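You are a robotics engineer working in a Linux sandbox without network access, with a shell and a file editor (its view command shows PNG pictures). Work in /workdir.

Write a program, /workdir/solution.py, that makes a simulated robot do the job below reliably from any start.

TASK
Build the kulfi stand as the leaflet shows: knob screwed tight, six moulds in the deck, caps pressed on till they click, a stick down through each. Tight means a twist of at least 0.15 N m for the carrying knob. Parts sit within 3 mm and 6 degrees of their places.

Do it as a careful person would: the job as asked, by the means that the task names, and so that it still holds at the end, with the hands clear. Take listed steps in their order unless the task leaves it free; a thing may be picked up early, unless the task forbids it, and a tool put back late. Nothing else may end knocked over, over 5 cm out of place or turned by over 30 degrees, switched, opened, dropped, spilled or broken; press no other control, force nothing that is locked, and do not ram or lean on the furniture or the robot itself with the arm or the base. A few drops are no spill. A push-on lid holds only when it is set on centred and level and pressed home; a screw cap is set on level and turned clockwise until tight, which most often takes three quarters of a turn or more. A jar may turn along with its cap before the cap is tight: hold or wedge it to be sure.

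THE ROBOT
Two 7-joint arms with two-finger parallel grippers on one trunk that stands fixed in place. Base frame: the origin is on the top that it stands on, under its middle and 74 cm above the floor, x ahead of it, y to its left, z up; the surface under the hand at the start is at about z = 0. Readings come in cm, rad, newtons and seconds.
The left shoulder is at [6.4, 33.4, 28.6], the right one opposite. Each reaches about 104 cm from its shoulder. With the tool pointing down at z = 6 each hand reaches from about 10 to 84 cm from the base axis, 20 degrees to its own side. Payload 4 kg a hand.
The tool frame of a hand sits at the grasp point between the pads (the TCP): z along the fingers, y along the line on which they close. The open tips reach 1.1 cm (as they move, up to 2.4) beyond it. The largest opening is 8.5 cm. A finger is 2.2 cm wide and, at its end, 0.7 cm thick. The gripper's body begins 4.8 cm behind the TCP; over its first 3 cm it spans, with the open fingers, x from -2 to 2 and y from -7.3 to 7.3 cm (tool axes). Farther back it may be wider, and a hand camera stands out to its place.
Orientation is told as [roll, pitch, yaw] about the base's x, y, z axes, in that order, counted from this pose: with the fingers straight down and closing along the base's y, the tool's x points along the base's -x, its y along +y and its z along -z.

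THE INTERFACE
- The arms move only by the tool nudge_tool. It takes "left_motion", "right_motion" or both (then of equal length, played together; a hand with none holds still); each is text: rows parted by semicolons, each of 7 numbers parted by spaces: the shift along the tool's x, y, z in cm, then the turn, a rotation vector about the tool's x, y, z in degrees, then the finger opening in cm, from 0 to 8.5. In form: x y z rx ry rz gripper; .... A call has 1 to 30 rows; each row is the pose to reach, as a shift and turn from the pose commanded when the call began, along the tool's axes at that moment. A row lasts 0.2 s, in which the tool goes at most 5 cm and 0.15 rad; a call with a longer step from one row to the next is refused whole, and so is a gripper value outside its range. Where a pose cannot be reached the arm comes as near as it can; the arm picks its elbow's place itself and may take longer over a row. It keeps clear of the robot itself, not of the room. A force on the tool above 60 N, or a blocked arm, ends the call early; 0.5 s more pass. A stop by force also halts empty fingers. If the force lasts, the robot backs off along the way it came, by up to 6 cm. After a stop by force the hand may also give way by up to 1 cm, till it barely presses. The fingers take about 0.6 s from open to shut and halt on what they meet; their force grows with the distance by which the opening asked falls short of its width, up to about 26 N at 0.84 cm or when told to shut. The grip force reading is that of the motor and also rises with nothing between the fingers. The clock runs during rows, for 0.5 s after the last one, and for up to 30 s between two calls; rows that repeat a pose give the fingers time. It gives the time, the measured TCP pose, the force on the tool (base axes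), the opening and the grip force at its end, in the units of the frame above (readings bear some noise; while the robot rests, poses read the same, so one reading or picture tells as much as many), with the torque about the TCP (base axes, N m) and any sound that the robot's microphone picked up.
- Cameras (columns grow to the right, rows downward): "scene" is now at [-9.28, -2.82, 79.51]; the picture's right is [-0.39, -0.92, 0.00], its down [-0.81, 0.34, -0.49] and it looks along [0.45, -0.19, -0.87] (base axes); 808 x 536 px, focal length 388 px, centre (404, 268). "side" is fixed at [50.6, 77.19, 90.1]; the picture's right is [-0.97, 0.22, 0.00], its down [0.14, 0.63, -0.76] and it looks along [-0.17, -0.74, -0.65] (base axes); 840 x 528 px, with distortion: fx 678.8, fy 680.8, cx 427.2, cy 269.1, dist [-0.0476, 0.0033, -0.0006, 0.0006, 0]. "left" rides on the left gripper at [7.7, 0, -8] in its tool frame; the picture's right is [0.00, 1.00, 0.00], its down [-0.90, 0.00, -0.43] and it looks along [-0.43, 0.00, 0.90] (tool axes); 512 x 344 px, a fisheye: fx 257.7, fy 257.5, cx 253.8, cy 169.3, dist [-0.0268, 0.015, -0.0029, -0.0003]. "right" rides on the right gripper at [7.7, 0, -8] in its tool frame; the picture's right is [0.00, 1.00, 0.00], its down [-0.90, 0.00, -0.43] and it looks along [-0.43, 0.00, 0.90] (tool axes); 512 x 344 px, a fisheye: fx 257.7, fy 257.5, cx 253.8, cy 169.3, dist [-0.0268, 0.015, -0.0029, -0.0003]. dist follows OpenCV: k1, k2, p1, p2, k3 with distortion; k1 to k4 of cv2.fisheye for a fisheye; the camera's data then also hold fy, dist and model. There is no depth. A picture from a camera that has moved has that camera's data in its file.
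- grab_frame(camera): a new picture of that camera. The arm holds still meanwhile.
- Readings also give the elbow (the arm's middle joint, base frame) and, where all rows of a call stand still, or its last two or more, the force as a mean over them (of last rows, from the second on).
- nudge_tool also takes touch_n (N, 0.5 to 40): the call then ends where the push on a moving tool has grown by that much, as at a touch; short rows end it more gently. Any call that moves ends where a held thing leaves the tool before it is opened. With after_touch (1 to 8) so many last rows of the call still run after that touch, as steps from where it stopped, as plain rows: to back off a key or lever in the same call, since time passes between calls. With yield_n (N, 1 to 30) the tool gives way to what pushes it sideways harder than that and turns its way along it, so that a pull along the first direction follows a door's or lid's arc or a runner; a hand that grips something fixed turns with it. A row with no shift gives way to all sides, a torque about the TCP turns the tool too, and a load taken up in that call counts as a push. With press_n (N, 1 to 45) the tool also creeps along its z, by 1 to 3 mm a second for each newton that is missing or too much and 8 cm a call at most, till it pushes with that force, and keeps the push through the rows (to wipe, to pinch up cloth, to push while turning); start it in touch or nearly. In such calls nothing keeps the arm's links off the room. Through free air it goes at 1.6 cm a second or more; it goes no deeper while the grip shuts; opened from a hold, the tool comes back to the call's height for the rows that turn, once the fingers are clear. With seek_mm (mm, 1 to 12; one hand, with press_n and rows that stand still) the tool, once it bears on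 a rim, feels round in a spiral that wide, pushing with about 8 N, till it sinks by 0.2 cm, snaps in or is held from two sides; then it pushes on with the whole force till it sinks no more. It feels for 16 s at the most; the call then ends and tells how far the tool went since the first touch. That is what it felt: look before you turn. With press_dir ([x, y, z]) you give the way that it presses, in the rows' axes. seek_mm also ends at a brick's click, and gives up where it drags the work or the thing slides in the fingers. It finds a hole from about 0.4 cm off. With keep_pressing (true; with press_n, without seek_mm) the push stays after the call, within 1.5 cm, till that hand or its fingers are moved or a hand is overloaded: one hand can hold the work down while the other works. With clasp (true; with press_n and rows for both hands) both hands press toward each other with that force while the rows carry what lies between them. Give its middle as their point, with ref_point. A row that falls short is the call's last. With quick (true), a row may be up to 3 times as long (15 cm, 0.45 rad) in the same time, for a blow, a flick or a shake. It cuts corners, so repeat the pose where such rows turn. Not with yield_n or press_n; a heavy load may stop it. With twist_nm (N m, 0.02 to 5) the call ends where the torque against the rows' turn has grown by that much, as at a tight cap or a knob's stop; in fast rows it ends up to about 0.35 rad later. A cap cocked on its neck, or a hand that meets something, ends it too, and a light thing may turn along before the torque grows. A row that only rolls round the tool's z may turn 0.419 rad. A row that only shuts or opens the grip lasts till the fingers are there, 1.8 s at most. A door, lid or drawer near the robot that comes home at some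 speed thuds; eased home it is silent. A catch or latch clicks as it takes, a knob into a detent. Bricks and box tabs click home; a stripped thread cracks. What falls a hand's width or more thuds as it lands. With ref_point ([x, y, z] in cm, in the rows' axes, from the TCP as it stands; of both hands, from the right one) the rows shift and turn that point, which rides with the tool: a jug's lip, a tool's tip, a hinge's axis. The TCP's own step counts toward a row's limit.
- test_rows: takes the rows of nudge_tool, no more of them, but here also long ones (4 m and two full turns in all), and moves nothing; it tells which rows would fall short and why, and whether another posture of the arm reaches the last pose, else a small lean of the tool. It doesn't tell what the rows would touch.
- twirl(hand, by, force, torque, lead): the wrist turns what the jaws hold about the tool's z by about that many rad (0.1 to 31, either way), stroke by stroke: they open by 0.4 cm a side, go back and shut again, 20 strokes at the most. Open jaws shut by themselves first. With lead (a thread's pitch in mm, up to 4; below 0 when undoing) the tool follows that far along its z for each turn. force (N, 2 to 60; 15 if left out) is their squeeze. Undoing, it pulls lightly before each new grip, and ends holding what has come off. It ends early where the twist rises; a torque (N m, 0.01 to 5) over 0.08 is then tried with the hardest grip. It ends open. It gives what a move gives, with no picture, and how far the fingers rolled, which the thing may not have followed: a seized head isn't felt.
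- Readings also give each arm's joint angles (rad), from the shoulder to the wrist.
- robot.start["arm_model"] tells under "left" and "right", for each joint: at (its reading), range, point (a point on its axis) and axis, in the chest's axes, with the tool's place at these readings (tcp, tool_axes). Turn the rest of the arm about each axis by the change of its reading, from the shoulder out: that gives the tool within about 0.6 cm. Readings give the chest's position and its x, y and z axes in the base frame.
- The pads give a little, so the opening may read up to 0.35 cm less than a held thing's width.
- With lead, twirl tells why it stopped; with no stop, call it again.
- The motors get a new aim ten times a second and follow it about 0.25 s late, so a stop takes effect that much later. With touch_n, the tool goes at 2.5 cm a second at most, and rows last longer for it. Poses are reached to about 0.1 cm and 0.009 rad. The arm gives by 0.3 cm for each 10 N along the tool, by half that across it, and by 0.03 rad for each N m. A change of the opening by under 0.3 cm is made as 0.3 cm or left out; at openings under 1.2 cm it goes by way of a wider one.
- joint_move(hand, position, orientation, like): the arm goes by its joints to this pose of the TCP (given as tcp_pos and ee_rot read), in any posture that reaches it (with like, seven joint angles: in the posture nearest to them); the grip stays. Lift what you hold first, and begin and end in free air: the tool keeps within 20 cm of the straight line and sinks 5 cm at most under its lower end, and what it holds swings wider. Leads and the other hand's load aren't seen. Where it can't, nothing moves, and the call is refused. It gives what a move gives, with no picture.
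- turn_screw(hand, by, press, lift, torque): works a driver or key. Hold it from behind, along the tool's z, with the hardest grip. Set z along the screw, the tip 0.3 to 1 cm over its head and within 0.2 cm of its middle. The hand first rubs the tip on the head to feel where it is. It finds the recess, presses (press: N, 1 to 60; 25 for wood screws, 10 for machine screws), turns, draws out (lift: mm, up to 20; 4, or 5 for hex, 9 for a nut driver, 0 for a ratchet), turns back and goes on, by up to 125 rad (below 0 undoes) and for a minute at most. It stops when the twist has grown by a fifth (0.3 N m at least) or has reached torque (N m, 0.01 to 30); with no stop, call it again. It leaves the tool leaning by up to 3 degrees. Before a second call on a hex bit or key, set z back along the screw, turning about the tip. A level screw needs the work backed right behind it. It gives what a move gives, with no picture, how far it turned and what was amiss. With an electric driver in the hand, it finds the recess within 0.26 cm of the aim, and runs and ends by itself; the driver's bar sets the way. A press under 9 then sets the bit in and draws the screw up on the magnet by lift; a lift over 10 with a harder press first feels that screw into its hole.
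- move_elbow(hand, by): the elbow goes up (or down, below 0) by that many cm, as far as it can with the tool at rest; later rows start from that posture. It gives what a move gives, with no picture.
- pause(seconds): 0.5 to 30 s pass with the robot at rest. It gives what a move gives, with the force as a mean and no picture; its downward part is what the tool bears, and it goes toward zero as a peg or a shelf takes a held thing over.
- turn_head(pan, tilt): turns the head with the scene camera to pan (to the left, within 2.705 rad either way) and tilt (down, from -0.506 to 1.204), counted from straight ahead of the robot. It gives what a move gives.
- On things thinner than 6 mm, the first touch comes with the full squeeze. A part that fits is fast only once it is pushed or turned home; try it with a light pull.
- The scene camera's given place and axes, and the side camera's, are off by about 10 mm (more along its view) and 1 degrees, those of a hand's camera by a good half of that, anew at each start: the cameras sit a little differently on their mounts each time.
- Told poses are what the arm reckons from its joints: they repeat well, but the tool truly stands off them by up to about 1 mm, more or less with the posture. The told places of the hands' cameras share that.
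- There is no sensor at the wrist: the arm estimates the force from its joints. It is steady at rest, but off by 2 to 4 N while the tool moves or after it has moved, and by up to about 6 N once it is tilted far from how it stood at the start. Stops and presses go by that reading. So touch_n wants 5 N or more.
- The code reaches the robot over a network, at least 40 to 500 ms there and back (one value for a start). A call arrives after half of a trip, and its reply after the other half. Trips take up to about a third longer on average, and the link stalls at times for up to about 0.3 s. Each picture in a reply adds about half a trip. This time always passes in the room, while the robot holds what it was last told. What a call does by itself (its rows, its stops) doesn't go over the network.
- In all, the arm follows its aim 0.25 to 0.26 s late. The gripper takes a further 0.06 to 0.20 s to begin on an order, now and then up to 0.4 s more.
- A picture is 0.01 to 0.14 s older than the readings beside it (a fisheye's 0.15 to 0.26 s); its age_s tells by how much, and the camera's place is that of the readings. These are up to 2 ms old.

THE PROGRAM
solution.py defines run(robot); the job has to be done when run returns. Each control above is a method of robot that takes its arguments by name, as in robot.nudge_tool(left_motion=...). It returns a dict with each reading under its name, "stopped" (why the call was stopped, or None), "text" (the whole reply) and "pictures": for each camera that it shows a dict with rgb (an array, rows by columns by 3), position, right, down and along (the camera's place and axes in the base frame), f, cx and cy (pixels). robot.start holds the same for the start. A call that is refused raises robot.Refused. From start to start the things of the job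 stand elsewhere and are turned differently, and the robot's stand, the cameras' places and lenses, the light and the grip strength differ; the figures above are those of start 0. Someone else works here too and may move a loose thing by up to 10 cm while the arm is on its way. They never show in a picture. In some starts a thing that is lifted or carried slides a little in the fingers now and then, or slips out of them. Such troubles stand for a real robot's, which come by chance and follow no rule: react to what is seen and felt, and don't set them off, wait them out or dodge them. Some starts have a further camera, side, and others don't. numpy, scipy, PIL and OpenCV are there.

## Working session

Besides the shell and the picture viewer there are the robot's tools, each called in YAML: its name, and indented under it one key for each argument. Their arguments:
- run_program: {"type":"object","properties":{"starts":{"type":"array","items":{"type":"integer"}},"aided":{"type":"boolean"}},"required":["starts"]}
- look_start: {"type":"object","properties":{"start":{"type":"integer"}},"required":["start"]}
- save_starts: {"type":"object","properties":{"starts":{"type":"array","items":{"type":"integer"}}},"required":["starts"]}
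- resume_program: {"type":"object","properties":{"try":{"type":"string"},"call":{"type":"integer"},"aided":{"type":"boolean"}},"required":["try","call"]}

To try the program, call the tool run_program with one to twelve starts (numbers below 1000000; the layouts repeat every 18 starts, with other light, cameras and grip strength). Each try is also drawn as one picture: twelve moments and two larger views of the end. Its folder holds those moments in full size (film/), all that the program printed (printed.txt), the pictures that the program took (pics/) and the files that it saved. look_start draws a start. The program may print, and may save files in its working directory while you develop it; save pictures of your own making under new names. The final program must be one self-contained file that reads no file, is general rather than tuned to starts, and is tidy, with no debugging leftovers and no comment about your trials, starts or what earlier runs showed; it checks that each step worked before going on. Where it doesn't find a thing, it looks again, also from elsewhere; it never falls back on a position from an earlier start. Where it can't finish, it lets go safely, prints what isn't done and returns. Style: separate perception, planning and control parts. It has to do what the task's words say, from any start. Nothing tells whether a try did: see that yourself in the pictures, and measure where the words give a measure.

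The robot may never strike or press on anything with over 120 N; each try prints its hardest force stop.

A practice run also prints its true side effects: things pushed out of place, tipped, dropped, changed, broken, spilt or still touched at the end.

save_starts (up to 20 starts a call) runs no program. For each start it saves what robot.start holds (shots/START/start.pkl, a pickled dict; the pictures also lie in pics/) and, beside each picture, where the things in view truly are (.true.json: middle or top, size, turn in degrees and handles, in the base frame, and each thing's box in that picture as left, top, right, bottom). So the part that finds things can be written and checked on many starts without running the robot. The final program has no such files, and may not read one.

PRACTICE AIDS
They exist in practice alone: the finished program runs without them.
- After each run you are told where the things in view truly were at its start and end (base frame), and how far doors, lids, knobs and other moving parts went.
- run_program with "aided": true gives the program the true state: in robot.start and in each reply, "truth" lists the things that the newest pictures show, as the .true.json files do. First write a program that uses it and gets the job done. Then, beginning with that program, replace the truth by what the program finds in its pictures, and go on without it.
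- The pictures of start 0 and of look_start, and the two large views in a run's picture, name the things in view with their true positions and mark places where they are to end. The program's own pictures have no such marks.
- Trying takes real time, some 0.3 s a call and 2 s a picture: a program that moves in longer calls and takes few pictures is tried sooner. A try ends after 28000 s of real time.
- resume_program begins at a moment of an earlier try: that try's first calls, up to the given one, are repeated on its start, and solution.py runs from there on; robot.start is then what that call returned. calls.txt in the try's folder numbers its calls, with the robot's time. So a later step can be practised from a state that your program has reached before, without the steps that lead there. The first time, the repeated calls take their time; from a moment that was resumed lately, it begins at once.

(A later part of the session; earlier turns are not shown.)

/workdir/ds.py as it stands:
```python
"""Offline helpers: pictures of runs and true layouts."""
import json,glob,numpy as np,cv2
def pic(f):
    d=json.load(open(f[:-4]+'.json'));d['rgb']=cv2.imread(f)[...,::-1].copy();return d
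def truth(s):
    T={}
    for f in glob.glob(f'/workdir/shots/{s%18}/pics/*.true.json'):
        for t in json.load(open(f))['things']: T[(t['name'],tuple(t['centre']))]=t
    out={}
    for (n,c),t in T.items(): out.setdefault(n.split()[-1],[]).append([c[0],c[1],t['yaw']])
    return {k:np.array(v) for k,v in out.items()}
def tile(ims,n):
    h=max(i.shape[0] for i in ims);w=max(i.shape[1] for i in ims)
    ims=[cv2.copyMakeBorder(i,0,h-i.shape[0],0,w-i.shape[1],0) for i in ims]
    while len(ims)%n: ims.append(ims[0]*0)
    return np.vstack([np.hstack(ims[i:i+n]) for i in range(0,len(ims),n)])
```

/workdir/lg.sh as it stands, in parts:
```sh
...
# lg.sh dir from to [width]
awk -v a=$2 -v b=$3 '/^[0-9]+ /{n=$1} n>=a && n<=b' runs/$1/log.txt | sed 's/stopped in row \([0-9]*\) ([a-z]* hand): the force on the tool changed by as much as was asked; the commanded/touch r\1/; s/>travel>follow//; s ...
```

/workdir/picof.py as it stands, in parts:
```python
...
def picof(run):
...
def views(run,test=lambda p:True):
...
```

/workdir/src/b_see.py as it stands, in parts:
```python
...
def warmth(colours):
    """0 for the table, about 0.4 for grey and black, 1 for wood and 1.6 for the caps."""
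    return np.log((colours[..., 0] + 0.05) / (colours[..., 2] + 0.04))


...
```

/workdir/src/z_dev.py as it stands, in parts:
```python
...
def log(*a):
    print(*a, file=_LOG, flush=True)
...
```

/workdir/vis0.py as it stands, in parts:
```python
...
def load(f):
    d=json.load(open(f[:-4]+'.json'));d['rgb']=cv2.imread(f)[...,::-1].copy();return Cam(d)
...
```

```bash
cd /workdir && cat x_drop.py picof.py lib.py t_plan.py; ls runs
```

```text
def run(robot):
    try: _run(robot)
    except Exception:
        log(_tb.format_exc()); print("DEV CRASH", _tb.format_exc()[-150:])
def _run(robot):
    job = Job(Spy(robot)); job.begin()
    rng = np.random.default_rng(int(abs(robot.start["left_tcp_pos"][0]) * 100))
    base = job.stand()
    for kind in (CAP, STICK, MOULD, KNOB, CAP, STICK, MOULD, CAP, CAP):
      try:
        job.fetch(kind, base.xy)
        arm = job.arm
        goal = job.planner.hold(arm.hand, kind, base.xy, HOME[kind]).pose.raised(13 - HOME[kind])
        way = job.planner.route(arm.hand, arm.aim, goal, arm.body())
        k = max(int(len(way) * rng.uniform(.25, .7)), 1)
        r1 = arm.rows(way[:k]); arm.opening = kind.width + 1.0; r2 = arm.rows(way[k:k + 3]); key = list(r1)[0]
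        arm.load = None
        arm.note(arm.robot.nudge_tool(**{key: r1[key] + "; " + r2[key]})); arm.aim = arm.pose
        log("   # DROP", kind.name, _r(way[k].pos), "foot", _r(way[k].pos[2] - kind.grip))
        arm.rise(6.0)
        job.lost = Thing(kind, way[k].pos[:2]); arm.opening = 8.5
        def search():
            for pose in job.planner.lookouts(arm.hand, job.lost.xy, ((24, 0.0), (30, 2.0), (30, -2.0))): job.look_from(pose)
        search()
      except (Trouble, Hopeless) as e:
        log("!!", e); job.arm.load = None; job.arm.rise(8.0)
"""picof(run) -> list of (call, where, file, following '#' lines)"""
import glob,re
def picof(run):
    L=open(f'/workdir/runs/{run}/log.txt').read().split('\n')
    fs=[f for f in sorted(glob.glob(f'/workdir/runs/{run}/pics/*t.png')) if not f.split('/')[-1].startswith('000')]
    out=[];last=''
    for i,l in enumerate(L):
        if ' PIC ' in l:
            notes=[]
            for m in L[i+1:]:
                if not m.startswith('   #'): break
                notes.append(m[5:])
            w=float(re.search(r' w ([-\d.]+)',last).group(1))
            out.append(dict(call=int(l.split()[0]),where=l.split()[1],f=fs[len(out)],notes=notes,w=w,last=last))
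        elif ' w ' in l and l[:1].isdigit(): last=l
    assert len(out)==len(fs),(len(out),len(fs))
    return out
def views(run,test=lambda p:True):
    import lib,numpy as np
    P=picof(run);eyes={h:lib.Eye() for h in lib.HANDS}
    for p in P:
        h='right' if 'right' in p['f'] else 'left';e=eyes[h]
        if len(e.table_colours)<9 or test(p): v=lib.mk(p['f'],e,p['w'])
        if test(p): p['hand']=h;yield p,v
        for n in p['notes']:
            if n.startswith('calibrate'):
                m=[np.array(eval(x)) for x in re.findall(r'\[.*?\]',n)]
                for hh,x in zip(('left','right') if len(m)==2 else (h,),m): eyes[hh].mount=np.r_[x[:3],np.radians(x[3:])]
import glob as _g
exec(''.join(open(f).read() for f in sorted(_g.glob('/workdir/src/[a-y]_*.py'))))
from ds import *
np.set_printoptions(precision=2,suppress=True,linewidth=200)
CAM=Pose(np.array([7.7,0,-8.]),np.array([[0,1,0],[-.904,0,-.4275],[-.4275,0,.904]]).T)
def mk(f,eye,opening=8.5):
    d=pic(f);L=Lens(d,eye);R=L.told.axes@CAM.axes.T;tool=Pose(L.told.pos-R@CAM.pos,R);return View(d,eye,tool,opening)
from lib import *
import time,sys
for s in map(int,sys.argv[1:]):
    eyes={h:Eye() for h in HANDS}
    V=[mk(f,eyes['right']) for f in sorted(glob.glob(f'runs/011_start{s}/pics/*right.png'))[1:]]
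    V+=[mk(f,eyes['left']) for f in sorted(glob.glob(f'runs/011_start{s}/pics/*left.png'))[1:][3:]]
    t=time.time();sc=Scene();sc.chart(V);P=Planner(sc);print('==',s,'missing',[k.name for k in sc.missing()],'%.1fs'%(time.time()-t))
    base=sc.loose(BASE)[0];hand='right';at={h:station(h,*PARK[h]) for h in HANDS}
    for kind in (DECK,KNOB,MOULD,CAP,STICK):
        txt=[];t=time.time()
        for i in range(kind.count):
            site=base.xy+(hole_offsets(0)[i] if kind.count>1 else 0)
            for k in range(2):
                p=P.transfer(sc.loose(kind),site,hand)
                if p is None: print('NONE',kind.name,[t.xy for t in sc.loose(kind)]);break
                hand=p.grasp.hand
                if not P.route(hand,at[hand],p.grasp.pose.raised(12),hand_points(kind.opening)): txt.append('NOWAY')
                sc.remove(p.thing);body=np.vstack([hand_points(kind.width),p.grasp.pose.local(p.thing.hull())])
                goal=p.stopover.pose.raised(3) if p.stopover else P.hold(hand,kind,site,HOME[kind]).pose.raised((17 if kind is STICK else 13)-HOME[kind])
                r=P.route(hand,p.grasp.pose.raised(6.5 if kind is STICK else 3),goal,body);at[hand]=goal
                txt.append('%s%s c%.0f tw%.1f z%.0f'%(hand[0],p.thing.xy.round().astype(int).tolist(),p.cost,to_polar(hand,p.grasp.pose)[3],max(q.pos[2] for q in r) if r else -99)+(' LEAN%.2f>%s'%(p.grasp.pose.lean,p.stopover.pose.pos[:2].round()) if p.stopover else ''))
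                if not p.stopover: sc.build(p.thing,site,None);break
                p.thing.xy=p.stopover.pose.place(p.grasp.pose.local(at_height(p.thing.xy,0)))[:2];sc.things.append(p.thing)
        print('  ',kind.name,'%.1fs'%(time.time()-t),'; '.join(txt))
002_start0
003_start0
004_start0
005_start0
006_start0
007_start0
008_start0
009_start0
010_start0
011_start1
011_start10
011_start11
011_start12
011_start2
011_start3
011_start4
011_start5
011_start6
011_start7
011_start8
011_start9
012_start1
012_start2
012_start8
013_start0
013_start10
013_start11
013_start12
013_start2
013_start3
013_start4
013_start5
013_start6
013_start7
013_start8
013_start9
014_start1
014_start13
014_start14
014_start15
014_start16
014_start17
015_start13
015_start14
015_start15
015_start16
015_start17
```

```bash
cd /workdir && for s in 13 14 15 16 17; do echo "== $s"; grep -E "DROP|^!!|ALL" runs/015_start$s/log.txt | sed 's/.*ALL/   ALL/' | uniq | awk '/DROP/{if(l)print l; l=""; print; next} /ALL/{l=$0; next} {print} END{print l}' | sed 's/, /,/g; s/\.0\b//g' | cut -c1-260; done; cat ds.py
```

```text
== 13
   # DROP cap [37.04,-48.76,11.89] foot 8.34
   ALL 
   # DROP stick [46.44,-48.43,22.82] foot 9.62
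   ALL stick [44.6,-40.3] z[0.5,1.3] y-162 t90
   # DROP mould [42.01,-29.41,16.59] foot 7.89
   ALL stick [44.6,-40.3] z[0.5,1.3] y-162 t90; mould [43.2,-25.8] z[-1.4,4.9] y136 t84
   # DROP knob [35.44,-44.55,12.77] foot 9.67
   ALL stick [44.6,-40.3] z[0.5,1.3] y-162 t90; mould [43.2,-25.8] z[-1.4,4.9] y136 t84
   # DROP cap [35.58,-56.06,9.92] foot 6.37
   ALL stick [44.6,-40.3] z[0.5,1.3] y-162 t90; mould [43.2,-25.8] z[-1.4,4.9] y136 t84
   # DROP stick [43.72,-47.21,23.28] foot 10.08
   ALL stick [42.7,-39.7] z[0.6,1.2] y-166 t90; stick [44.6,-40.3] z[0.5,1.3] y-162 t90; mould [43.2,-25.8] z[-1.4,4.9] y136 t84
   # DROP mould [35.81,-31.61,18.91] foot 10.21
   ALL stick [42.7,-39.7] z[0.6,1.2] y-166 t90; stick [44.6,-40.3] z[0.5,1.3] y-162 t90; mould [43.2,-25.8] z[-1.4,4.9] y136 t84
   # DROP cap [28.12,-51.94,11.53] foot 7.98
   ALL stick [42.7,-39.7] z[0.6,1.2] y-166 t90; stick [44.6,-40.3] z[0.5,1.3] y-162 t90; mould [43.2,-25.8] z[-1.4,4.9] y136 t84
   # DROP cap [40.8,-48.58,13.93] foot 10.38
   ALL stick [42.7,-39.7] z[0.6,1.2] y-166 t90; stick [44.6,-40.3] z[0.5,1.3] y-162 t90; mould [43.2,-25.8] z[-1.4,4.9] y136 t84; d cap [41.3,-48.9] z[-0.1,2.8] y152 t7
== 14
   # DROP cap [45.73,-47.86,20.09] foot 16.54
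   ALL 
   # DROP stick [42.63,-34.84,22.65] foot 9.45
   ALL stick [43.3,-32.5] z[0.5,1.3] y10 t90
   # DROP mould [36.53,-11.92,17.27] foot 8.57
   ALL mould [31.9,-10] z[-1.4,5] y-118 t83; stick [43.3,-32.5] z[0.5,1.3] y10 t90
   # DROP knob [48.67,-41.14,9.77] foot 6.67
   ALL mould [31.9,-10] z[-1.4,5] y-118 t83; stick [43.3,-32.5] z[0.5,1.3] y10 t90
   # DROP cap [48.62,-37.4,13.87] foot 10.32
   ALL mould [31.9,-10] z[-1.4,5] y-118 t83; stick [43.3,-32.5] z[0.5,1.3] y10 t90
   # DROP stick [39.96,-36.01,22.14] foot 8.94
   ALL stick [41.6,-31.2] z[0.3,2.3] y145 t84; mould [31.9,-10] z[-1.4,5] y-118 t83; stick [43.3,-32.5] z[0.5,1.3] y10 t90
   # DROP mould [35.62,-8.61,17.54] foot 8.84
   ALL stick [41.6,-31.2] z[0.3,2.3] y145 t84; mould [31.9,-10] z[-1.4,5] y-118 t83; stick [43.3,-32.5] z[0.5,1.3] y10 t90; mould [41.9,-11] z[-1.7,5.2] y-103 t83
   # DROP cap [34.88,-50.08,20.05] foot 16.5
   ALL stick [41.6,-31.2] z[0.3,2.3] y145 t84; mould [31.9,-10] z[-1.4,5] y-118 t83; stick [43.3,-32.5] z[0.5,1.3] y10 t90; mould [41.9,-11] z[-1.7,5.2] y-103 t83
   # DROP cap [39.43,-37.18,20.09] foot 16.54
   ALL stick [41.1,-30.4] z[0.5,2.2] y120 t86; mould [31.9,-10] z[-1.4,5] y-118 t83; stick [43.3,-32.5] z[0.5,1.3] y10 t90; mould [41.9,-11] z[-1.7,5.2] y-103 t83
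== 15
   # DROP cap [36.71,-27.84,12.29] foot 8.74
   ALL 
   # DROP stick [41.13,-28.93,23.27] foot 10.07
   ALL stick [41,-20.4] z[0.5,1.3] y-173 t90
   # DROP mould [26.69,-14.19,15.05] foot 6.35
   ALL mould [30.2,-21.6] z[-0.8,5.5] y-149 t84; stick [41,-20.4] z[0.5,1.3] y-173 t90
   # DROP knob [44.91,-23.91,16.65] foot 13.55
   ALL mould [30.2,-21.6] z[-0.8,5.5] y-149 t84; stick [41,-20.4] z[0.5,1.3] y-173 t90;  knob [45.5,-24.5] z[-0.2,3.1] y-177 t7
   # DROP cap [39.16,-21.91,14.54] foot 10.99
   ALL mould [30.2,-21.6] z[-0.8,5.5] y-149 t84; stick [41,-20.4] z[0.5,1.3] y-173 t90;  knob [45.5,-24.5] z[-0.2,3.1] y-177 t7
   # DROP stick [44.38,-33.94,22] foot 8.8
   ALL mould [30.2,-21.6] z[-0.8,5.5] y-149 t84; stick [41,-20.4] z[0.5,1.3] y-173 t90; stick [43.6,-23.8] z[0.5,1.3] y-177 t90;  knob [45.5,-24.5] z[-0.2,3.1] y-177 t7
   # DROP mould [36.4,-6.36,16.73] foot 8.03
   ALL mould [30.2,-21.6] z[-0.8,5.5] y-149 t84; stick [41,-20.4] z[0.5,1.3] y-173 t90; mould [32.7,-2.5] z[-1.7,5.3] y-137 t83; stick [43.6,-23.8] z[0.5,1.3] y-177 t90;  knob [45.5,-24.5] z[-0.2,3.1] y-177 t7
   # DROP cap [45.24,-20.7,13.56] foot 10.01
!! no cap could be picked up
   ALL mould [30.2,-21.6] z[-0.8,5.5] y-149 t84; stick [40.9,-20.4] z[0.5,1.3] y-174 t90; mould [32.7,-2.5] z[-1.7,5.3] y-137 t83; stick [42,-23.8] z[0.6,1.2] y-174 t90;  knob [45.5,-24.5] z[-0.2,3.1] y-177 t7
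== 16
   # DROP cap [37.48,-23.47,11.57] foot 8.02
   ALL d cap [37.1,-23.7] z[0,2.8] y154 t9
   # DROP stick [43.52,-28.91,22.32] foot 9.12
   ALL stick [45,-22] z[0.5,1.3] y172 t90; d cap [37.1,-23.7] z[0,2.8] y154 t9
   # DROP mould [39.63,-8.7,18.85] foot 10.15
   ALL stick [45,-22] z[0.5,1.3] y172 t90; d cap [37.1,-23.7] z[0,2.8] y154 t9
   # DROP knob [36.51,-0.31,8.97] foot 5.87
   ALL mould [39.9,-10.1] z[-0.3,10.1] y-134 t30; stick [45,-22] z[0.5,1.3] y172 t90; d cap [37.1,-23.7] z[0,2.8] y154 t9
   # DROP cap [39.93,-35.18,14.73] foot 11.18
   ALL mould [39.9,-10.1] z[-0.3,10.1] y-134 t30; stick [45,-22] z[0.5,1.3] y172 t90; d cap [37.1,-23.7] z[0,2.8] y154 t9
   # DROP stick [45.5,-25,23.08] foot 9.88
   ALL mould [39.9,-10.1] z[-0.3,10.1] y-134 t30; stick [45.3,-22] z[0.6,1.2] y171 t90; stick [45.9,-17.7] z[1.1,1.8] y-154 t90; d cap [37.1,-23.7] z[0,2.8] y154 t9
   # DROP mould [38.03,-12.69,20.27] foot 11.57
   ALL mould [45.1,3.3] z[-1.8,5.8] y107 t80; stick [45.3,-22] z[0.6,1.2] y171 t90; stick [46.6,-20.1] z[-0.1,2.6] y-102 t82; d cap [37.1,-23.7] z[0,2.8] y154 t9
   # DROP cap [47.86,-34.49,20.1] foot 16.55
   ALL mould [45.1,3.3] z[-1.8,5.8] y107 t80; stick [45.3,-22] z[0.6,1.2] y171 t90; stick [46.6,-20.1] z[-0.1,2.6] y-102 t82; d cap [37.1,-23.7] z[0,2.8] y154 t9
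   # DROP cap [33.12,-48.88,20.11] foot 16.56
   ALL mould [45.1,3.3] z[-1.8,5.8] y107 t80; stick [45.3,-22] z[0.6,1.2] y171 t90; stick [46.6,-20.1] z[-0.1,2.6] y-102 t82; d cap [37.1,-23.7] z[0,2.8] y154 t9
== 17
   # DROP cap [39.48,-2.35,15.12] foot 11.57
   ALL 
   # DROP stick [44.84,-8.16,23.25] foot 10.05
   ALL stick [47.3,-2.7] z[0.6,1.2] y-8 t90
   # DROP mould [34.99,1.22,18.37] foot 9.67
   ALL stick [47.3,-2.7] z[0.6,1.2] y-8 t90; mould [15.3,-1.8] z[-1.5,5.1] y66 t83
   # DROP knob [34.28,-11.11,9.43] foot 6.33
   ALL stick [47.3,-2.7] z[0.6,1.2] y-8 t90; mould [15.3,-1.8] z[-1.5,5.1] y66 t83
   # DROP cap [52.58,-15.54,15.01] foot 11.46
   ALL stick [47.3,-2.7] z[0.6,1.2] y-8 t90; mould [15.3,-1.8] z[-1.5,5.1] y66 t83
   # DROP stick [42.36,-3.85,24.82] foot 11.62
   ALL stick [36.7,0.5] z[0.5,1.3] y50 t90; stick [47.3,-2.7] z[0.6,1.2] y-8 t90; mould [15.3,-1.8] z[-1.5,5.1] y66 t83
   # DROP mould [33.38,12.37,14.59] foot 5.89
   ALL mould [38,15.2] z[-1.3,4.9] y-109 t83; stick [36.7,0.5] z[0.5,1.3] y50 t90; stick [47.3,-2.7] z[0.6,1.2] y-8 t90; mould [15.3,-1.8] z[-1.5,5.1] y66 t83
   # DROP cap [27.68,1.24,12.54] foot 8.99
   ALL mould [38,15.2] z[-1.3,4.9] y-109 t83; stick [36.7,0.5] z[0.5,1.3] y50 t90; stick [47.3,-2.7] z[0.6,1.2] y-8 t90; mould [16.4,0.4] z[-1.7,5.3] y70 t83
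   # DROP cap [38.12,-5.67,13.23] foot 9.68
   ALL mould [38,15.2] z[-1.3,4.9] y-109 t83; stick [36.7,0.5] z[0.5,1.3] y50 t90; stick [47.3,-2.7] z[0.6,1.2] y-8 t90; mould [16.4,0.4] z[-1.7,5.3] y70 t83
"""Offline helpers: pictures of runs and true layouts."""
import json,glob,numpy as np,cv2
def pic(f):
    d=json.load(open(f[:-4]+'.json'));d['rgb']=cv2.imread(f)[...,::-1].copy();return d
def truth(s):
    T={}
    for f in glob.glob(f'/workdir/shots/{s%18}/pics/*.true.json'):
        for t in json.load(open(f))['things']: T[(t['name'],tuple(t['centre']))]=t
    out={}
    for (n,c),t in T.items(): out.setdefault(n.split()[-1],[]).append([c[0],c[1],t['yaw']])
    return {k:np.array(v) for k,v in out.items()}
def tile(ims,n):
    h=max(i.shape[0] for i in ims);w=max(i.shape[1] for i in ims)
    ims=[cv2.copyMakeBorder(i,0,h-i.shape[0],0,w-i.shape[1],0) for i in ims]
    while len(ims)%n: ims.append(ims[0]*0)
    return np.vstack([np.hstack(ims[i:i+n]) for i in range(0,len(ims),n)])
```

```bash
cd /workdir && cat > t_v3.py <<'E'
from picof import *
from ds import *
ims=[]
for s in (13,14,16,17):
    P=[p for p in picof(f'015_start{s}') if 'search' in p['where']]
    print(s,len(P),truth(s)['base'])
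    for i in (4,7,19): ims.append(cv2.imread(P[i]['f']))
cv2.imwrite('v/a.png',tile(ims,3))
E
python t_v3.py
```

```text
13 27 [[ 37.8 -38.  -90. ]]
14 27 [[ 41. -25. -82.]]
16 27 [[ 41.2 -14.3  95. ]]
17 27 [[41.5  0.1 12. ]]
```

View /workdir/v/a.png

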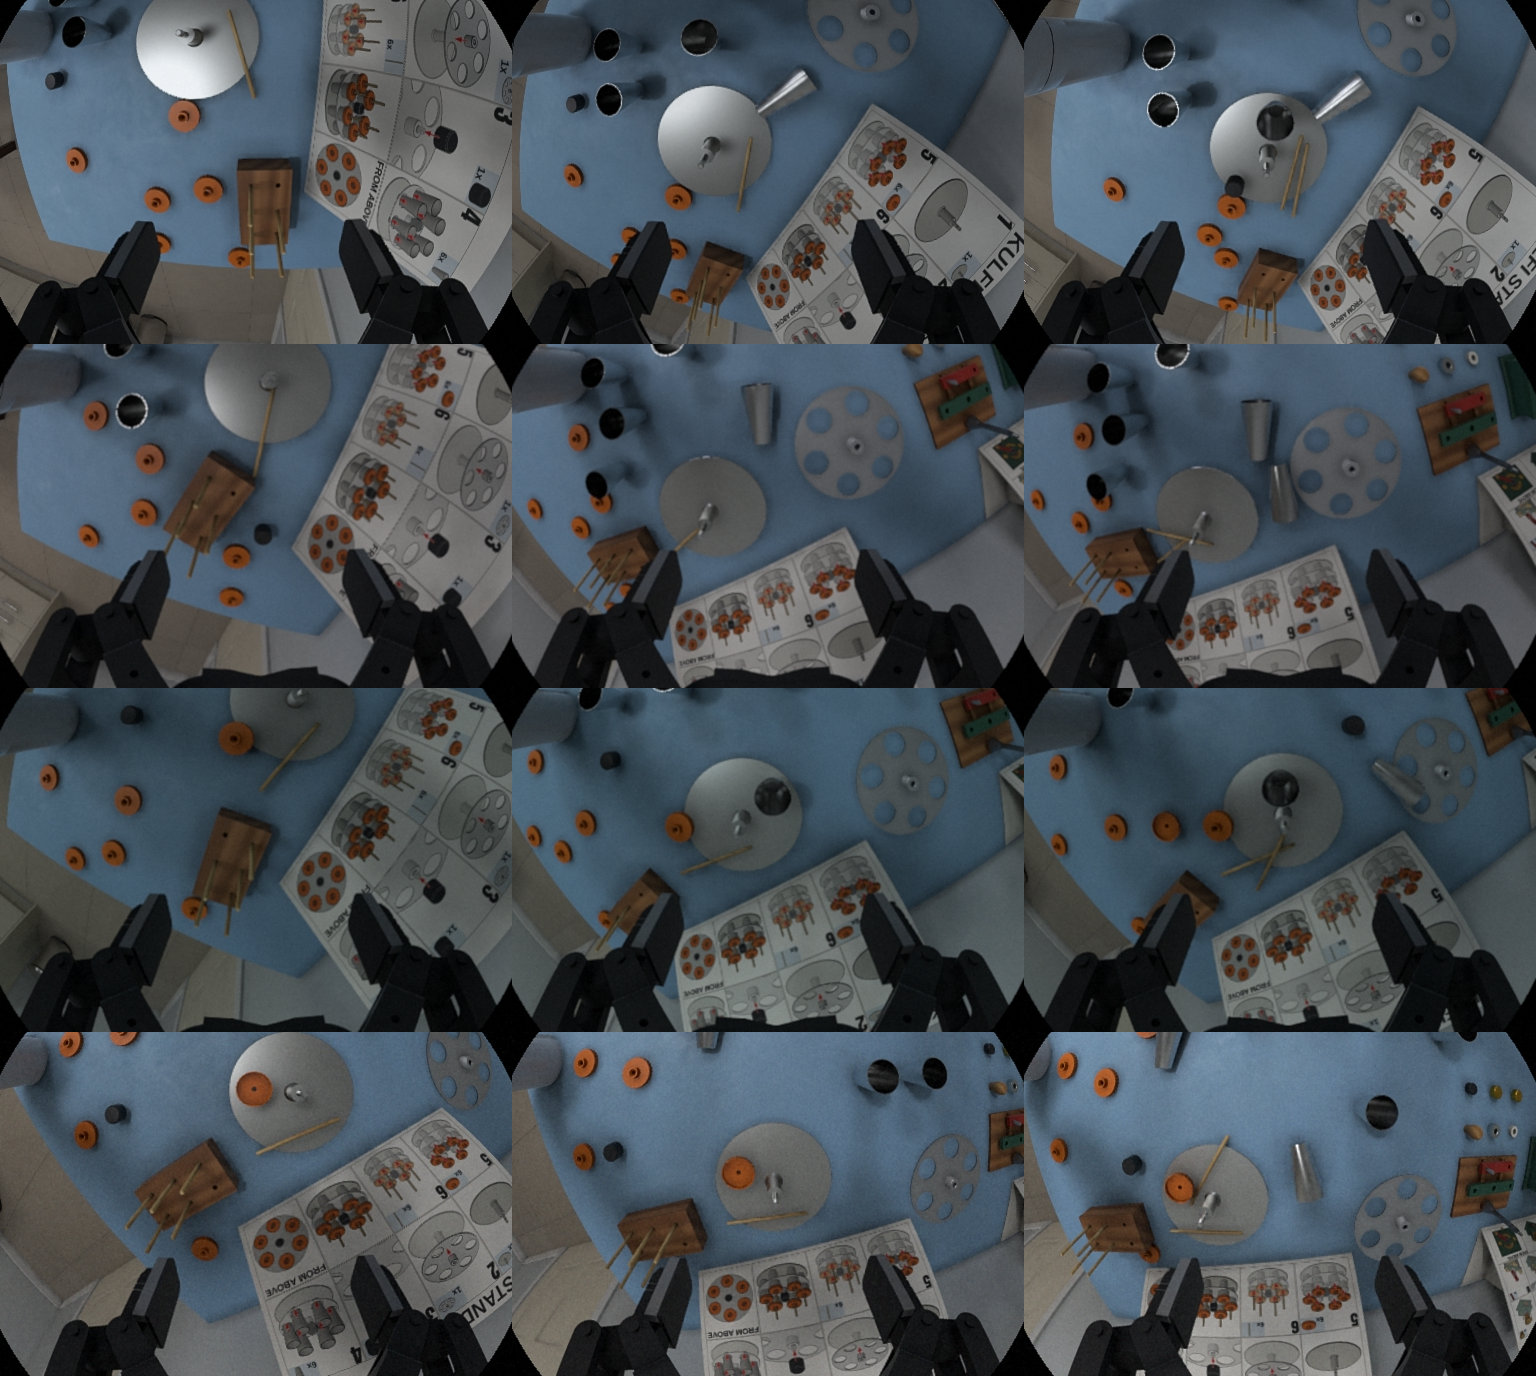

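```bash
cd /workdir && cat t_sl.py; python t_sl.py 013 2>&1 | cut -c1-220 | tail -40; grep -n "left the tool\|slipped" runs/01[2-4]*/log.txt | cut -c1-330
```

```text
import re,sys,glob,numpy as np,collections
G={'deck':2.9,'knob':3.1,'mould':8.7,'stick':13.2,'cap':3.55}
for run in sorted(glob.glob('runs/%s_start*'%sys.argv[1])):
    L=open(run+'/log.txt').read().split('\n');out=[];tries=collections.Counter();cur=0
    for l in L:
        m=re.match(r'(\d+) \d+s \S*fit_(\w+)>(\S+) (\w) \[(.*?)\]',l)
        if not m: continue
        n,kind,where,h,p=m.groups();p=np.array(eval(p))
        if where.endswith('insert>lower') and "6.0" in l: cur+=1
        if 'let_go>release' in where: tries[kind+str(cur)]+=1;cur=0
        if where=='insert>sight>travel>follow' and ' T ' in l:
            c=[(abs(p[2]-float(z)-G[kind]),round(p[2]-float(z)-G[kind],2),np.array(eval(xy))-p[:2],int(t)) for nm,xy,z,t in re.findall(r'(\w+) \[([^\]]*)\] z([-\d.]+) y\S+ t(\d+)',l.split(' T ')[1]) if nm==kind]
            if c:
                _,dz,d,t=min(c,key=lambda c:c[0])
                if _<3 and(abs(dz)>.15 or np.hypot(*d)>.25 or t>1): out.append(f'{n}:{kind} dz{dz} d{d.round(1)} t{t}')
    print(run[5:],dict(tries),'; '.join(out))
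013_start0 {'deck1': 1, 'knob1': 1, 'mould1': 6, 'cap1': 6, 'stick1': 6} 453:stick dz-0.06 d[0.3 0.1] t0
013_start10 {'deck1': 1, 'knob1': 1, 'mould1': 6, 'cap1': 6, 'stick1': 6} 497:stick dz-0.12 d[0.2 0.2] t0; 529:stick dz-0.03 d[0.2 0.2] t0
013_start11 {'deck1': 1} 
013_start12 {'deck1': 1, 'knob1': 1, 'mould1': 6, 'cap1': 6, 'stick1': 6} 56:deck dz0.16 d[ 0. -0.] t1
013_start2 {'deck1': 1, 'knob1': 1, 'mould1': 6, 'cap1': 6, 'stick1': 5} 225:mould dz1.33 d[0.2 0.1] t3
013_start3 {'deck1': 1, 'knob1': 1, 'mould1': 6, 'cap1': 6, 'stick1': 6} 76:deck dz0.16 d[-0.  0.] t0; 330:mould dz0.12 d[0.  0.3] t1; 365:mould dz0.2 d[-0.1 -0. ] t1; 570:stick dz0.0 d[0.4 0.2] t0; 586:stick dz-0.02 d[0
013_start4 {'deck1': 1, 'knob1': 1, 'mould1': 6, 'cap1': 6, 'stick1': 6} 
013_start5 {'deck1': 1, 'knob1': 1, 'mould1': 6, 'cap1': 6, 'stick1': 6} 
013_start6 {'deck1': 1, 'knob1': 1, 'mould1': 6, 'cap1': 6, 'stick1': 6} 150:knob dz-0.0 d[-0.  -0.2] t2; 593:stick dz-0.05 d[0.3 0. ] t0
013_start7 {'deck1': 1, 'knob1': 1, 'mould1': 5, 'cap1': 5, 'stick1': 5} 
013_start8 {'deck1': 1, 'knob1': 1, 'mould1': 6, 'cap1': 6, 'stick1': 6} 416:stick dz0.04 d[0.2 0.1] t0; 448:stick dz-0.04 d[0.2 0.2] t0
013_start9 {'deck1': 1, 'knob3': 1, 'mould3': 1, 'mould1': 5, 'cap1': 6, 'stick1': 6} 90:knob dz0.03 d[ 0.1 -0.1] t2
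runs/012_start2/log.txt:236:188 336s fit_mould>insert>sight>look_from>travel>follow l [25.63, 14.67, 11.68] F [2.0, 1.0, -1.0] Mz -0.01 w 1.87 q3 1.2 q7 0.7  STOP stopped in row 1 (left hand): the held thing left the tool; the commanded pose is now the measured o  T mould [26.3, 15.4] z0.0 y96.0 t1
runs/012_start2/log.txt:237:!! trying again: the mould has slipped out of the fingers
runs/012_start2/log.txt:239:!! Stopped: the mould has slipped out of the fingers. Not done: mould 3, mould 4, mould 5, mould 6, cap 1, cap 2, cap 3, cap 4, cap 5, cap 6, stick 1, stick 2, stick 3, stick 4, stick 5, stick 6.
runs/013_start2/log.txt:622:482 770s work>fit_stick>fetch>pick>rise r [42.58, -17.74, 20.38] F [-1.0, 1.0, 1.0] Mz 0.10 w 0.0 q3 -0.3 q7 1.1 e68  STOP stopped in row 4 (right hand): the held thing left the tool; the commanded pose is now the measured   T stick [42.7, -17.7] z0.6 y92.0 t3 ALL 
runs/013_start2/log.txt:623:!! Setback: the stick has slipped out of the fingers.
runs/013_start7/log.txt:283:223 483s work>fit_mould>insert>sight>look_from>travel>follow r [32.11, -3.31, 18.78] F [-2.0, -1.0, 1.0] Mz -0.10 w 1.11 q3 -0.3 q7 -0.4 e68  STOP stopped in row 7 (right hand): the held thing left the tool; the commanded pose is now the measured   ALL mould [28.8, -0.9] z[-0.1, 9.8] y27.0 t17
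runs/013_start7/log.txt:284:!! Setback: the mould has slipped out of the fingers.
```

```bash
cd /workdir && grep -n "find_again\|^!!" runs/01[2-4]*/log.txt | grep -v "is built" | cut -c6-150; ls runs/013_start3; python - <<'E'
import pickle
d=pickle.load(open('shots/0/start.pkl','rb'))
for j in d['arm_model']['right']['joints'] if 'joints' in d['arm_model']['right'] else d['arm_model']['right'].items(): print(j)
E
```

```text
012_start1/log.txt:91:   # find_again knob False [12.41, -42.76]
012_start1/log.txt:197:   # find_again deck True [34.39, -19.65]
012_start2/log.txt:62:   # find_again deck False [41.64, 33.42]
012_start2/log.txt:66:   # find_again deck True [33.75, 30.9]
012_start2/log.txt:95:   # find_again deck True [42.14, 0.95]
012_start2/log.txt:237:!! trying again: the mould has slipped out of the fingers
012_start2/log.txt:239:!! Stopped: the mould has slipped out of the fingers. Not done: mould 3, mould 4, mould 5, mould 6, cap 1, cap 2, cap 3, c
012_start8/log.txt:86:   # find_again knob False [55.74, -59.34]
012_start8/log.txt:98:   # find_again knob False [55.71, -59.31]
012_start8/log.txt:110:   # find_again knob False [55.74, -59.32]
012_start8/log.txt:310:!! trying again: the mould didn't go in
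012_start8/log.txt:376:   # find_again mould False [38.84, -22.84]
012_start8/log.txt:380:   # find_again mould True [43.91, -27.49]
012_start8/log.txt:381:!! trying again: the mould isn't in its place
012_start8/log.txt:414:!! trying again: the mould didn't go in
012_start8/log.txt:424:!! trying again: the mould didn't go in
012_start8/log.txt:434:!! trying again: the mould didn't go in
012_start8/log.txt:444:!! trying again: the mould didn't go in
012_start8/log.txt:454:!! trying again: the mould didn't go in
012_start8/log.txt:464:!! trying again: the mould didn't go in
012_start8/log.txt:466:!! Stopped: it failed again and again. Not done: mould 2, mould 3, mould 4, mould 5, mould 6, cap 1, cap 2, cap 3, cap 4, 
013_start10/log.txt:60:   # find_again deck True [53.11, -17.22]
013_start10/log.txt:66:   # find_again deck True [55.96, -17.14]
013_start10/log.txt:486:!! Setback: the cap has slid in the fingers.
013_start10/log.txt:555:!! Setback: the cap has slid in the fingers.
013_start10/log.txt:580:!! Setback: the cap has slid in the fingers.
013_start11/log.txt:86:   # find_again knob False [13.45, -40.1]
013_start11/log.txt:119:!! Setback: the knob wasn't where it had been.
013_start11/log.txt:129:   # find_again knob False [13.4, -40.06]
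013_start11/log.txt:162:!! Setback: the knob wasn't where it had been.
013_start11/log.txt:172:   # find_again knob False [13.46, -40.09]
013_start11/log.txt:205:!! Setback: the knob wasn't where it had been.
013_start11/log.txt:215:   # find_again knob False [13.46, -40.1]
013_start11/log.txt:248:!! Setback: the knob wasn't where it had been.
013_start11/log.txt:258:   # find_again knob False [13.47, -40.09]
013_start11/log.txt:291:!! Setback: the knob wasn't where it had been.
013_start11/log.txt:301:   # find_again knob False [13.46, -40.09]
013_start11/log.txt:334:!! Setback: the knob wasn't where it had been.
013_start11/log.txt:344:   # find_again knob False [13.43, -40.1]
013_start11/log.txt:377:!! Setback: the knob wasn't where it had been.
013_start11/log.txt:387:   # find_again knob False [13.43, -40.07]
013_start11/log.txt:420:!! Setback: the knob wasn't where it had been.
013_start11/log.txt:430:   # find_again knob False [13.56, -40.19]
013_start11/log.txt:442:   # find_again knob False [13.42, -40.06]
013_start11/log.txt:475:!! Setback: the knob wasn't where it had been.
013_start11/log.txt:476:!! Stopped: the same step fails again and again. Not done: knob, mould, cap, stick.
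013_start12/log.txt:164:   # find_again mould False [24.46, -19.56]
013_start12/log.txt:166:   # find_again mould False [24.46, -19.56]
013_start12/log.txt:170:   # find_again mould True [17.68, -16.75]
013_start12/log.txt:638:   # find_again block True [46.12, -61.61]
013_start2/log.txt:348:   # find_again cap True [22.97, -12.73]
013_start2/log.txt:443:!! Setback: the cap has slid in the fingers.
013_start2/log.txt:623:!! Setback: the stick has slipped out of the fingers.
013_start2/log.txt:632:!! DEV skips []
013_start3/log.txt:77:!! Setback: the deck has slid in the fingers.
013_start3/log.txt:136:!! Setback: the knob has slid in the fingers.
013_start3/log.txt:162:!! Setback: the knob has slid in the fingers.
013_start3/log.txt:188:!! Setback: the knob has slid in the fingers.
013_start3/log.txt:214:!! Setback: the knob has slid in the fingers.
013_start3/log.txt:240:!! Setback: the knob has slid in the fingers.
013_start3/log.txt:266:!! Setback: the knob has slid in the fingers.
013_start3/log.txt:292:!! Setback: the knob has slid in the fingers.
013_start4/log.txt:248:   # find_again mould True [15.96, -1.97]
013_start4/log.txt:609:   # find_again block False [45.31, -50.01]
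013_start4/log.txt:621:   # find_again block False [45.32, -50.02]
013_start4/log.txt:633:   # find_again block False [45.34, -50.01]
013_start4/log.txt:666:   # find_again block True [45.31, -49.93]
013_start6/log.txt:105:!! Setback: the knob has slid in the fingers.
013_start6/log.txt:130:!! Setback: the knob has slid in the fingers.
013_start6/log.txt:155:!! Setback: the knob has slid in the fingers.
013_start6/log.txt:180:!! Setback: the knob has slid in the fingers.
013_start6/log.txt:205:!! Setback: the knob has slid in the fingers.
013_start6/log.txt:230:!! Setback: the knob has slid in the fingers.
013_start6/log.txt:255:!! Setback: the knob has slid in the fingers.
013_start6/log.txt:538:   # find_again cap False [55.91, -33.43]
013_start6/log.txt:717:!! Setback: the right hand didn't get where it was sent.
013_start6/log.txt:730:!! Setback: the cap has slid in the fingers.
013_start6/log.txt:737:   # find_again cap True [36.29, 14.48]
013_start7/log.txt:284:!! Setback: the mould has slipped out of the fingers.
013_start7/log.txt:293:!! DEV skips ['mould']
calls.txt
film
film.png
log.txt
pics
printed.txt
solution.py
('at', [0.13509, 0.15848, 0.68888, 1.68983, -0.10297, 1.33064, -2.5686])
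('range', [[-3.05433, 3.05433], [-2.19911, 2.19911], [-3.05433, 3.05433], [0.03491, 2.53073], [-3.05433, 3.05433], [-2.04204, 2.04204], [-3.05433, 3.05433]])
('point', [[6.0, -33.0, -12.83], [6.07, -33.53, 0.0], [9.45, -33.72, 20.78], [13.07, -32.73, 41.49], [30.42, -43.15, 36.46], [39.07, -48.71, 33.94], [39.08, -48.7, 17.19]])
('axis', [[0.0, 0.0, 1.0], [-0.1347, 0.9909, 0.0], [-0.1564, -0.0213, -0.9875], [0.518, 0.8495, -0.1003], [-0.8165, 0.526, 0.2382], [0.5415, 0.8407, -0.0004], [0.0005, 0.0002, 1.0]])
('slides', [False, False, False, False, False, False, False])
('tcp', [39.07, -48.7, 2.99])
('tool_axes', [[-1.0, -0.0008, 0.0005], [-0.0008, 1.0, -0.0002], [-0.0005, -0.0002, -1.0]])
```

```bash
cd /workdir && for a in "013_start12 638" "013_start4 609" "013_start10 60" "013_start4 248" "013_start2 348"; do set -- $a; echo "== $a"; sed -n "$(($2-1)),$(($2))p" runs/$1/log.txt | cut -c1-170; done; python - <<'E'
from ds import *
print(truth(12)['block'],truth(4)['block'],truth(10)['deck'])
E
sed -n 55,68p runs/013_start10/log.txt | cut -c1-250
```

```text
== 013_start12 638
   # seen_in block at [46.23, -61.49] z0.00: NOT [46.14, -61.47] yaw -0.165 g 0.01 sup 0.63 seen 1.00
   # find_again block True [46.12, -61.61]
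== 013_start4 609
   # seen_in block at [45.31, -50.01] z0.00: NOT [45.26, -49.89] yaw 0.028 g -0.01 sup 0.68 seen 1.00
   # find_again block False [45.31, -50.01]
== 013_start10 60
   # seen_in deck at [48.4, -17.37] z0.00: NOT [48.37, -17.4] yaw 0.930 g -0.01 sup 0.23 seen 0.78
   # find_again deck True [53.11, -17.22]
== 013_start4 248
   # seen_in mould at [10.95, -0.03] z0.00: NOT [10.94, -0.01] yaw -0.000 g 0.06 sup 0.22 seen 1.00
   # find_again mould True [15.96, -1.97]
== 013_start2 348
   # seen_in cap at [21.16, -3.58] z0.00: NOT [21.16, -3.58] yaw 0.000 g 0.00 sup 0.00 seen 1.00
   # find_again cap True [22.97, -12.73]
   # seen_in deck at [48.42, -17.29] z0.00: [48.4, -17.37] yaw 0.920 g -0.03 sup 0.86 seen 0.94
   # seen_in deck at [48.42, -17.29] z0.00: [48.4, -17.37] yaw 0.920 g -0.03 sup 0.86 seen 0.94
48 98s work>fit_deck>fetch>pick>go>follow r [48.44, -17.35, 6.86] F [2.0, -1.0, 1.0] Mz 0.08 w 4.52 q3 0.0 q7 0.0 e62   
49 work>fit_deck>fetch>pick>look PIC right
   # seen_in deck at [48.4, -17.37] z0.00: NOT [48.37, -17.4] yaw 0.930 g -0.01 sup 0.23 seen 0.78
   # find_again deck True [53.11, -17.22]
   # transfer deck [53.11, -17.22] cost 0.8 right twist 0.0 lean 0.00 stop None
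50 work>fit_deck>fetch>pick>can_follow test: every row is in reach
51 100s work>fit_deck>fetch>pick>follow r [53.15, -17.26, 14.99] F [0.0, -1.0, 1.0] Mz -0.02 w 4.52 q3 0.0 q7 0.0 e64   
52 work>fit_deck>fetch>pick>look PIC right
   # seen_in deck at [53.11, -17.22] z0.00: NOT [52.81, -17.14] yaw 0.926 g 0.19 sup 0.30 seen 0.93
   # find_again deck True [55.96, -17.14]
   # transfer deck [55.96, -17.14] cost 0.8 right twist 0.0 lean -0.00 stop None
53 work>fit_deck>fetch>pick>can_follow test: every row is in reachTraceback (most recent call last):
  File "<stdin>", line 2, in <module>
KeyError: 'block'
```

```bash
cd /workdir && cp -r src src_v1 && cat > t_v4.py <<'E'
from picof import *
from lib import *
ims=[]
def ramp(v,a,b): return np.clip(2*(v-a)/(b-a)-1,-1,1)
for s in (13,14,16):
    VV=list(views(f'015_start{s}',lambda p:'search' in p['where']))
    p,v=VV[19]
    w=warmth(v.image);red=np.log((v.image[...,0]+.05)/(v.image[...,1]+.05))
    st=np.minimum(ramp(w,.45,.7),ramp(red,.66,.5));mo=np.minimum(ramp(w,.1,.24),ramp(w,.8,.6))
    ims+= [cv2.imread(p['f'])]+[cv2.cvtColor(((e*v.valid+1)*127).astype(np.uint8),cv2.COLOR_GRAY2BGR) for e in (st,mo)]
cv2.imwrite('v/a.png',tile(ims,3))
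E
python t_v4.py
```

```text
(no output)
```

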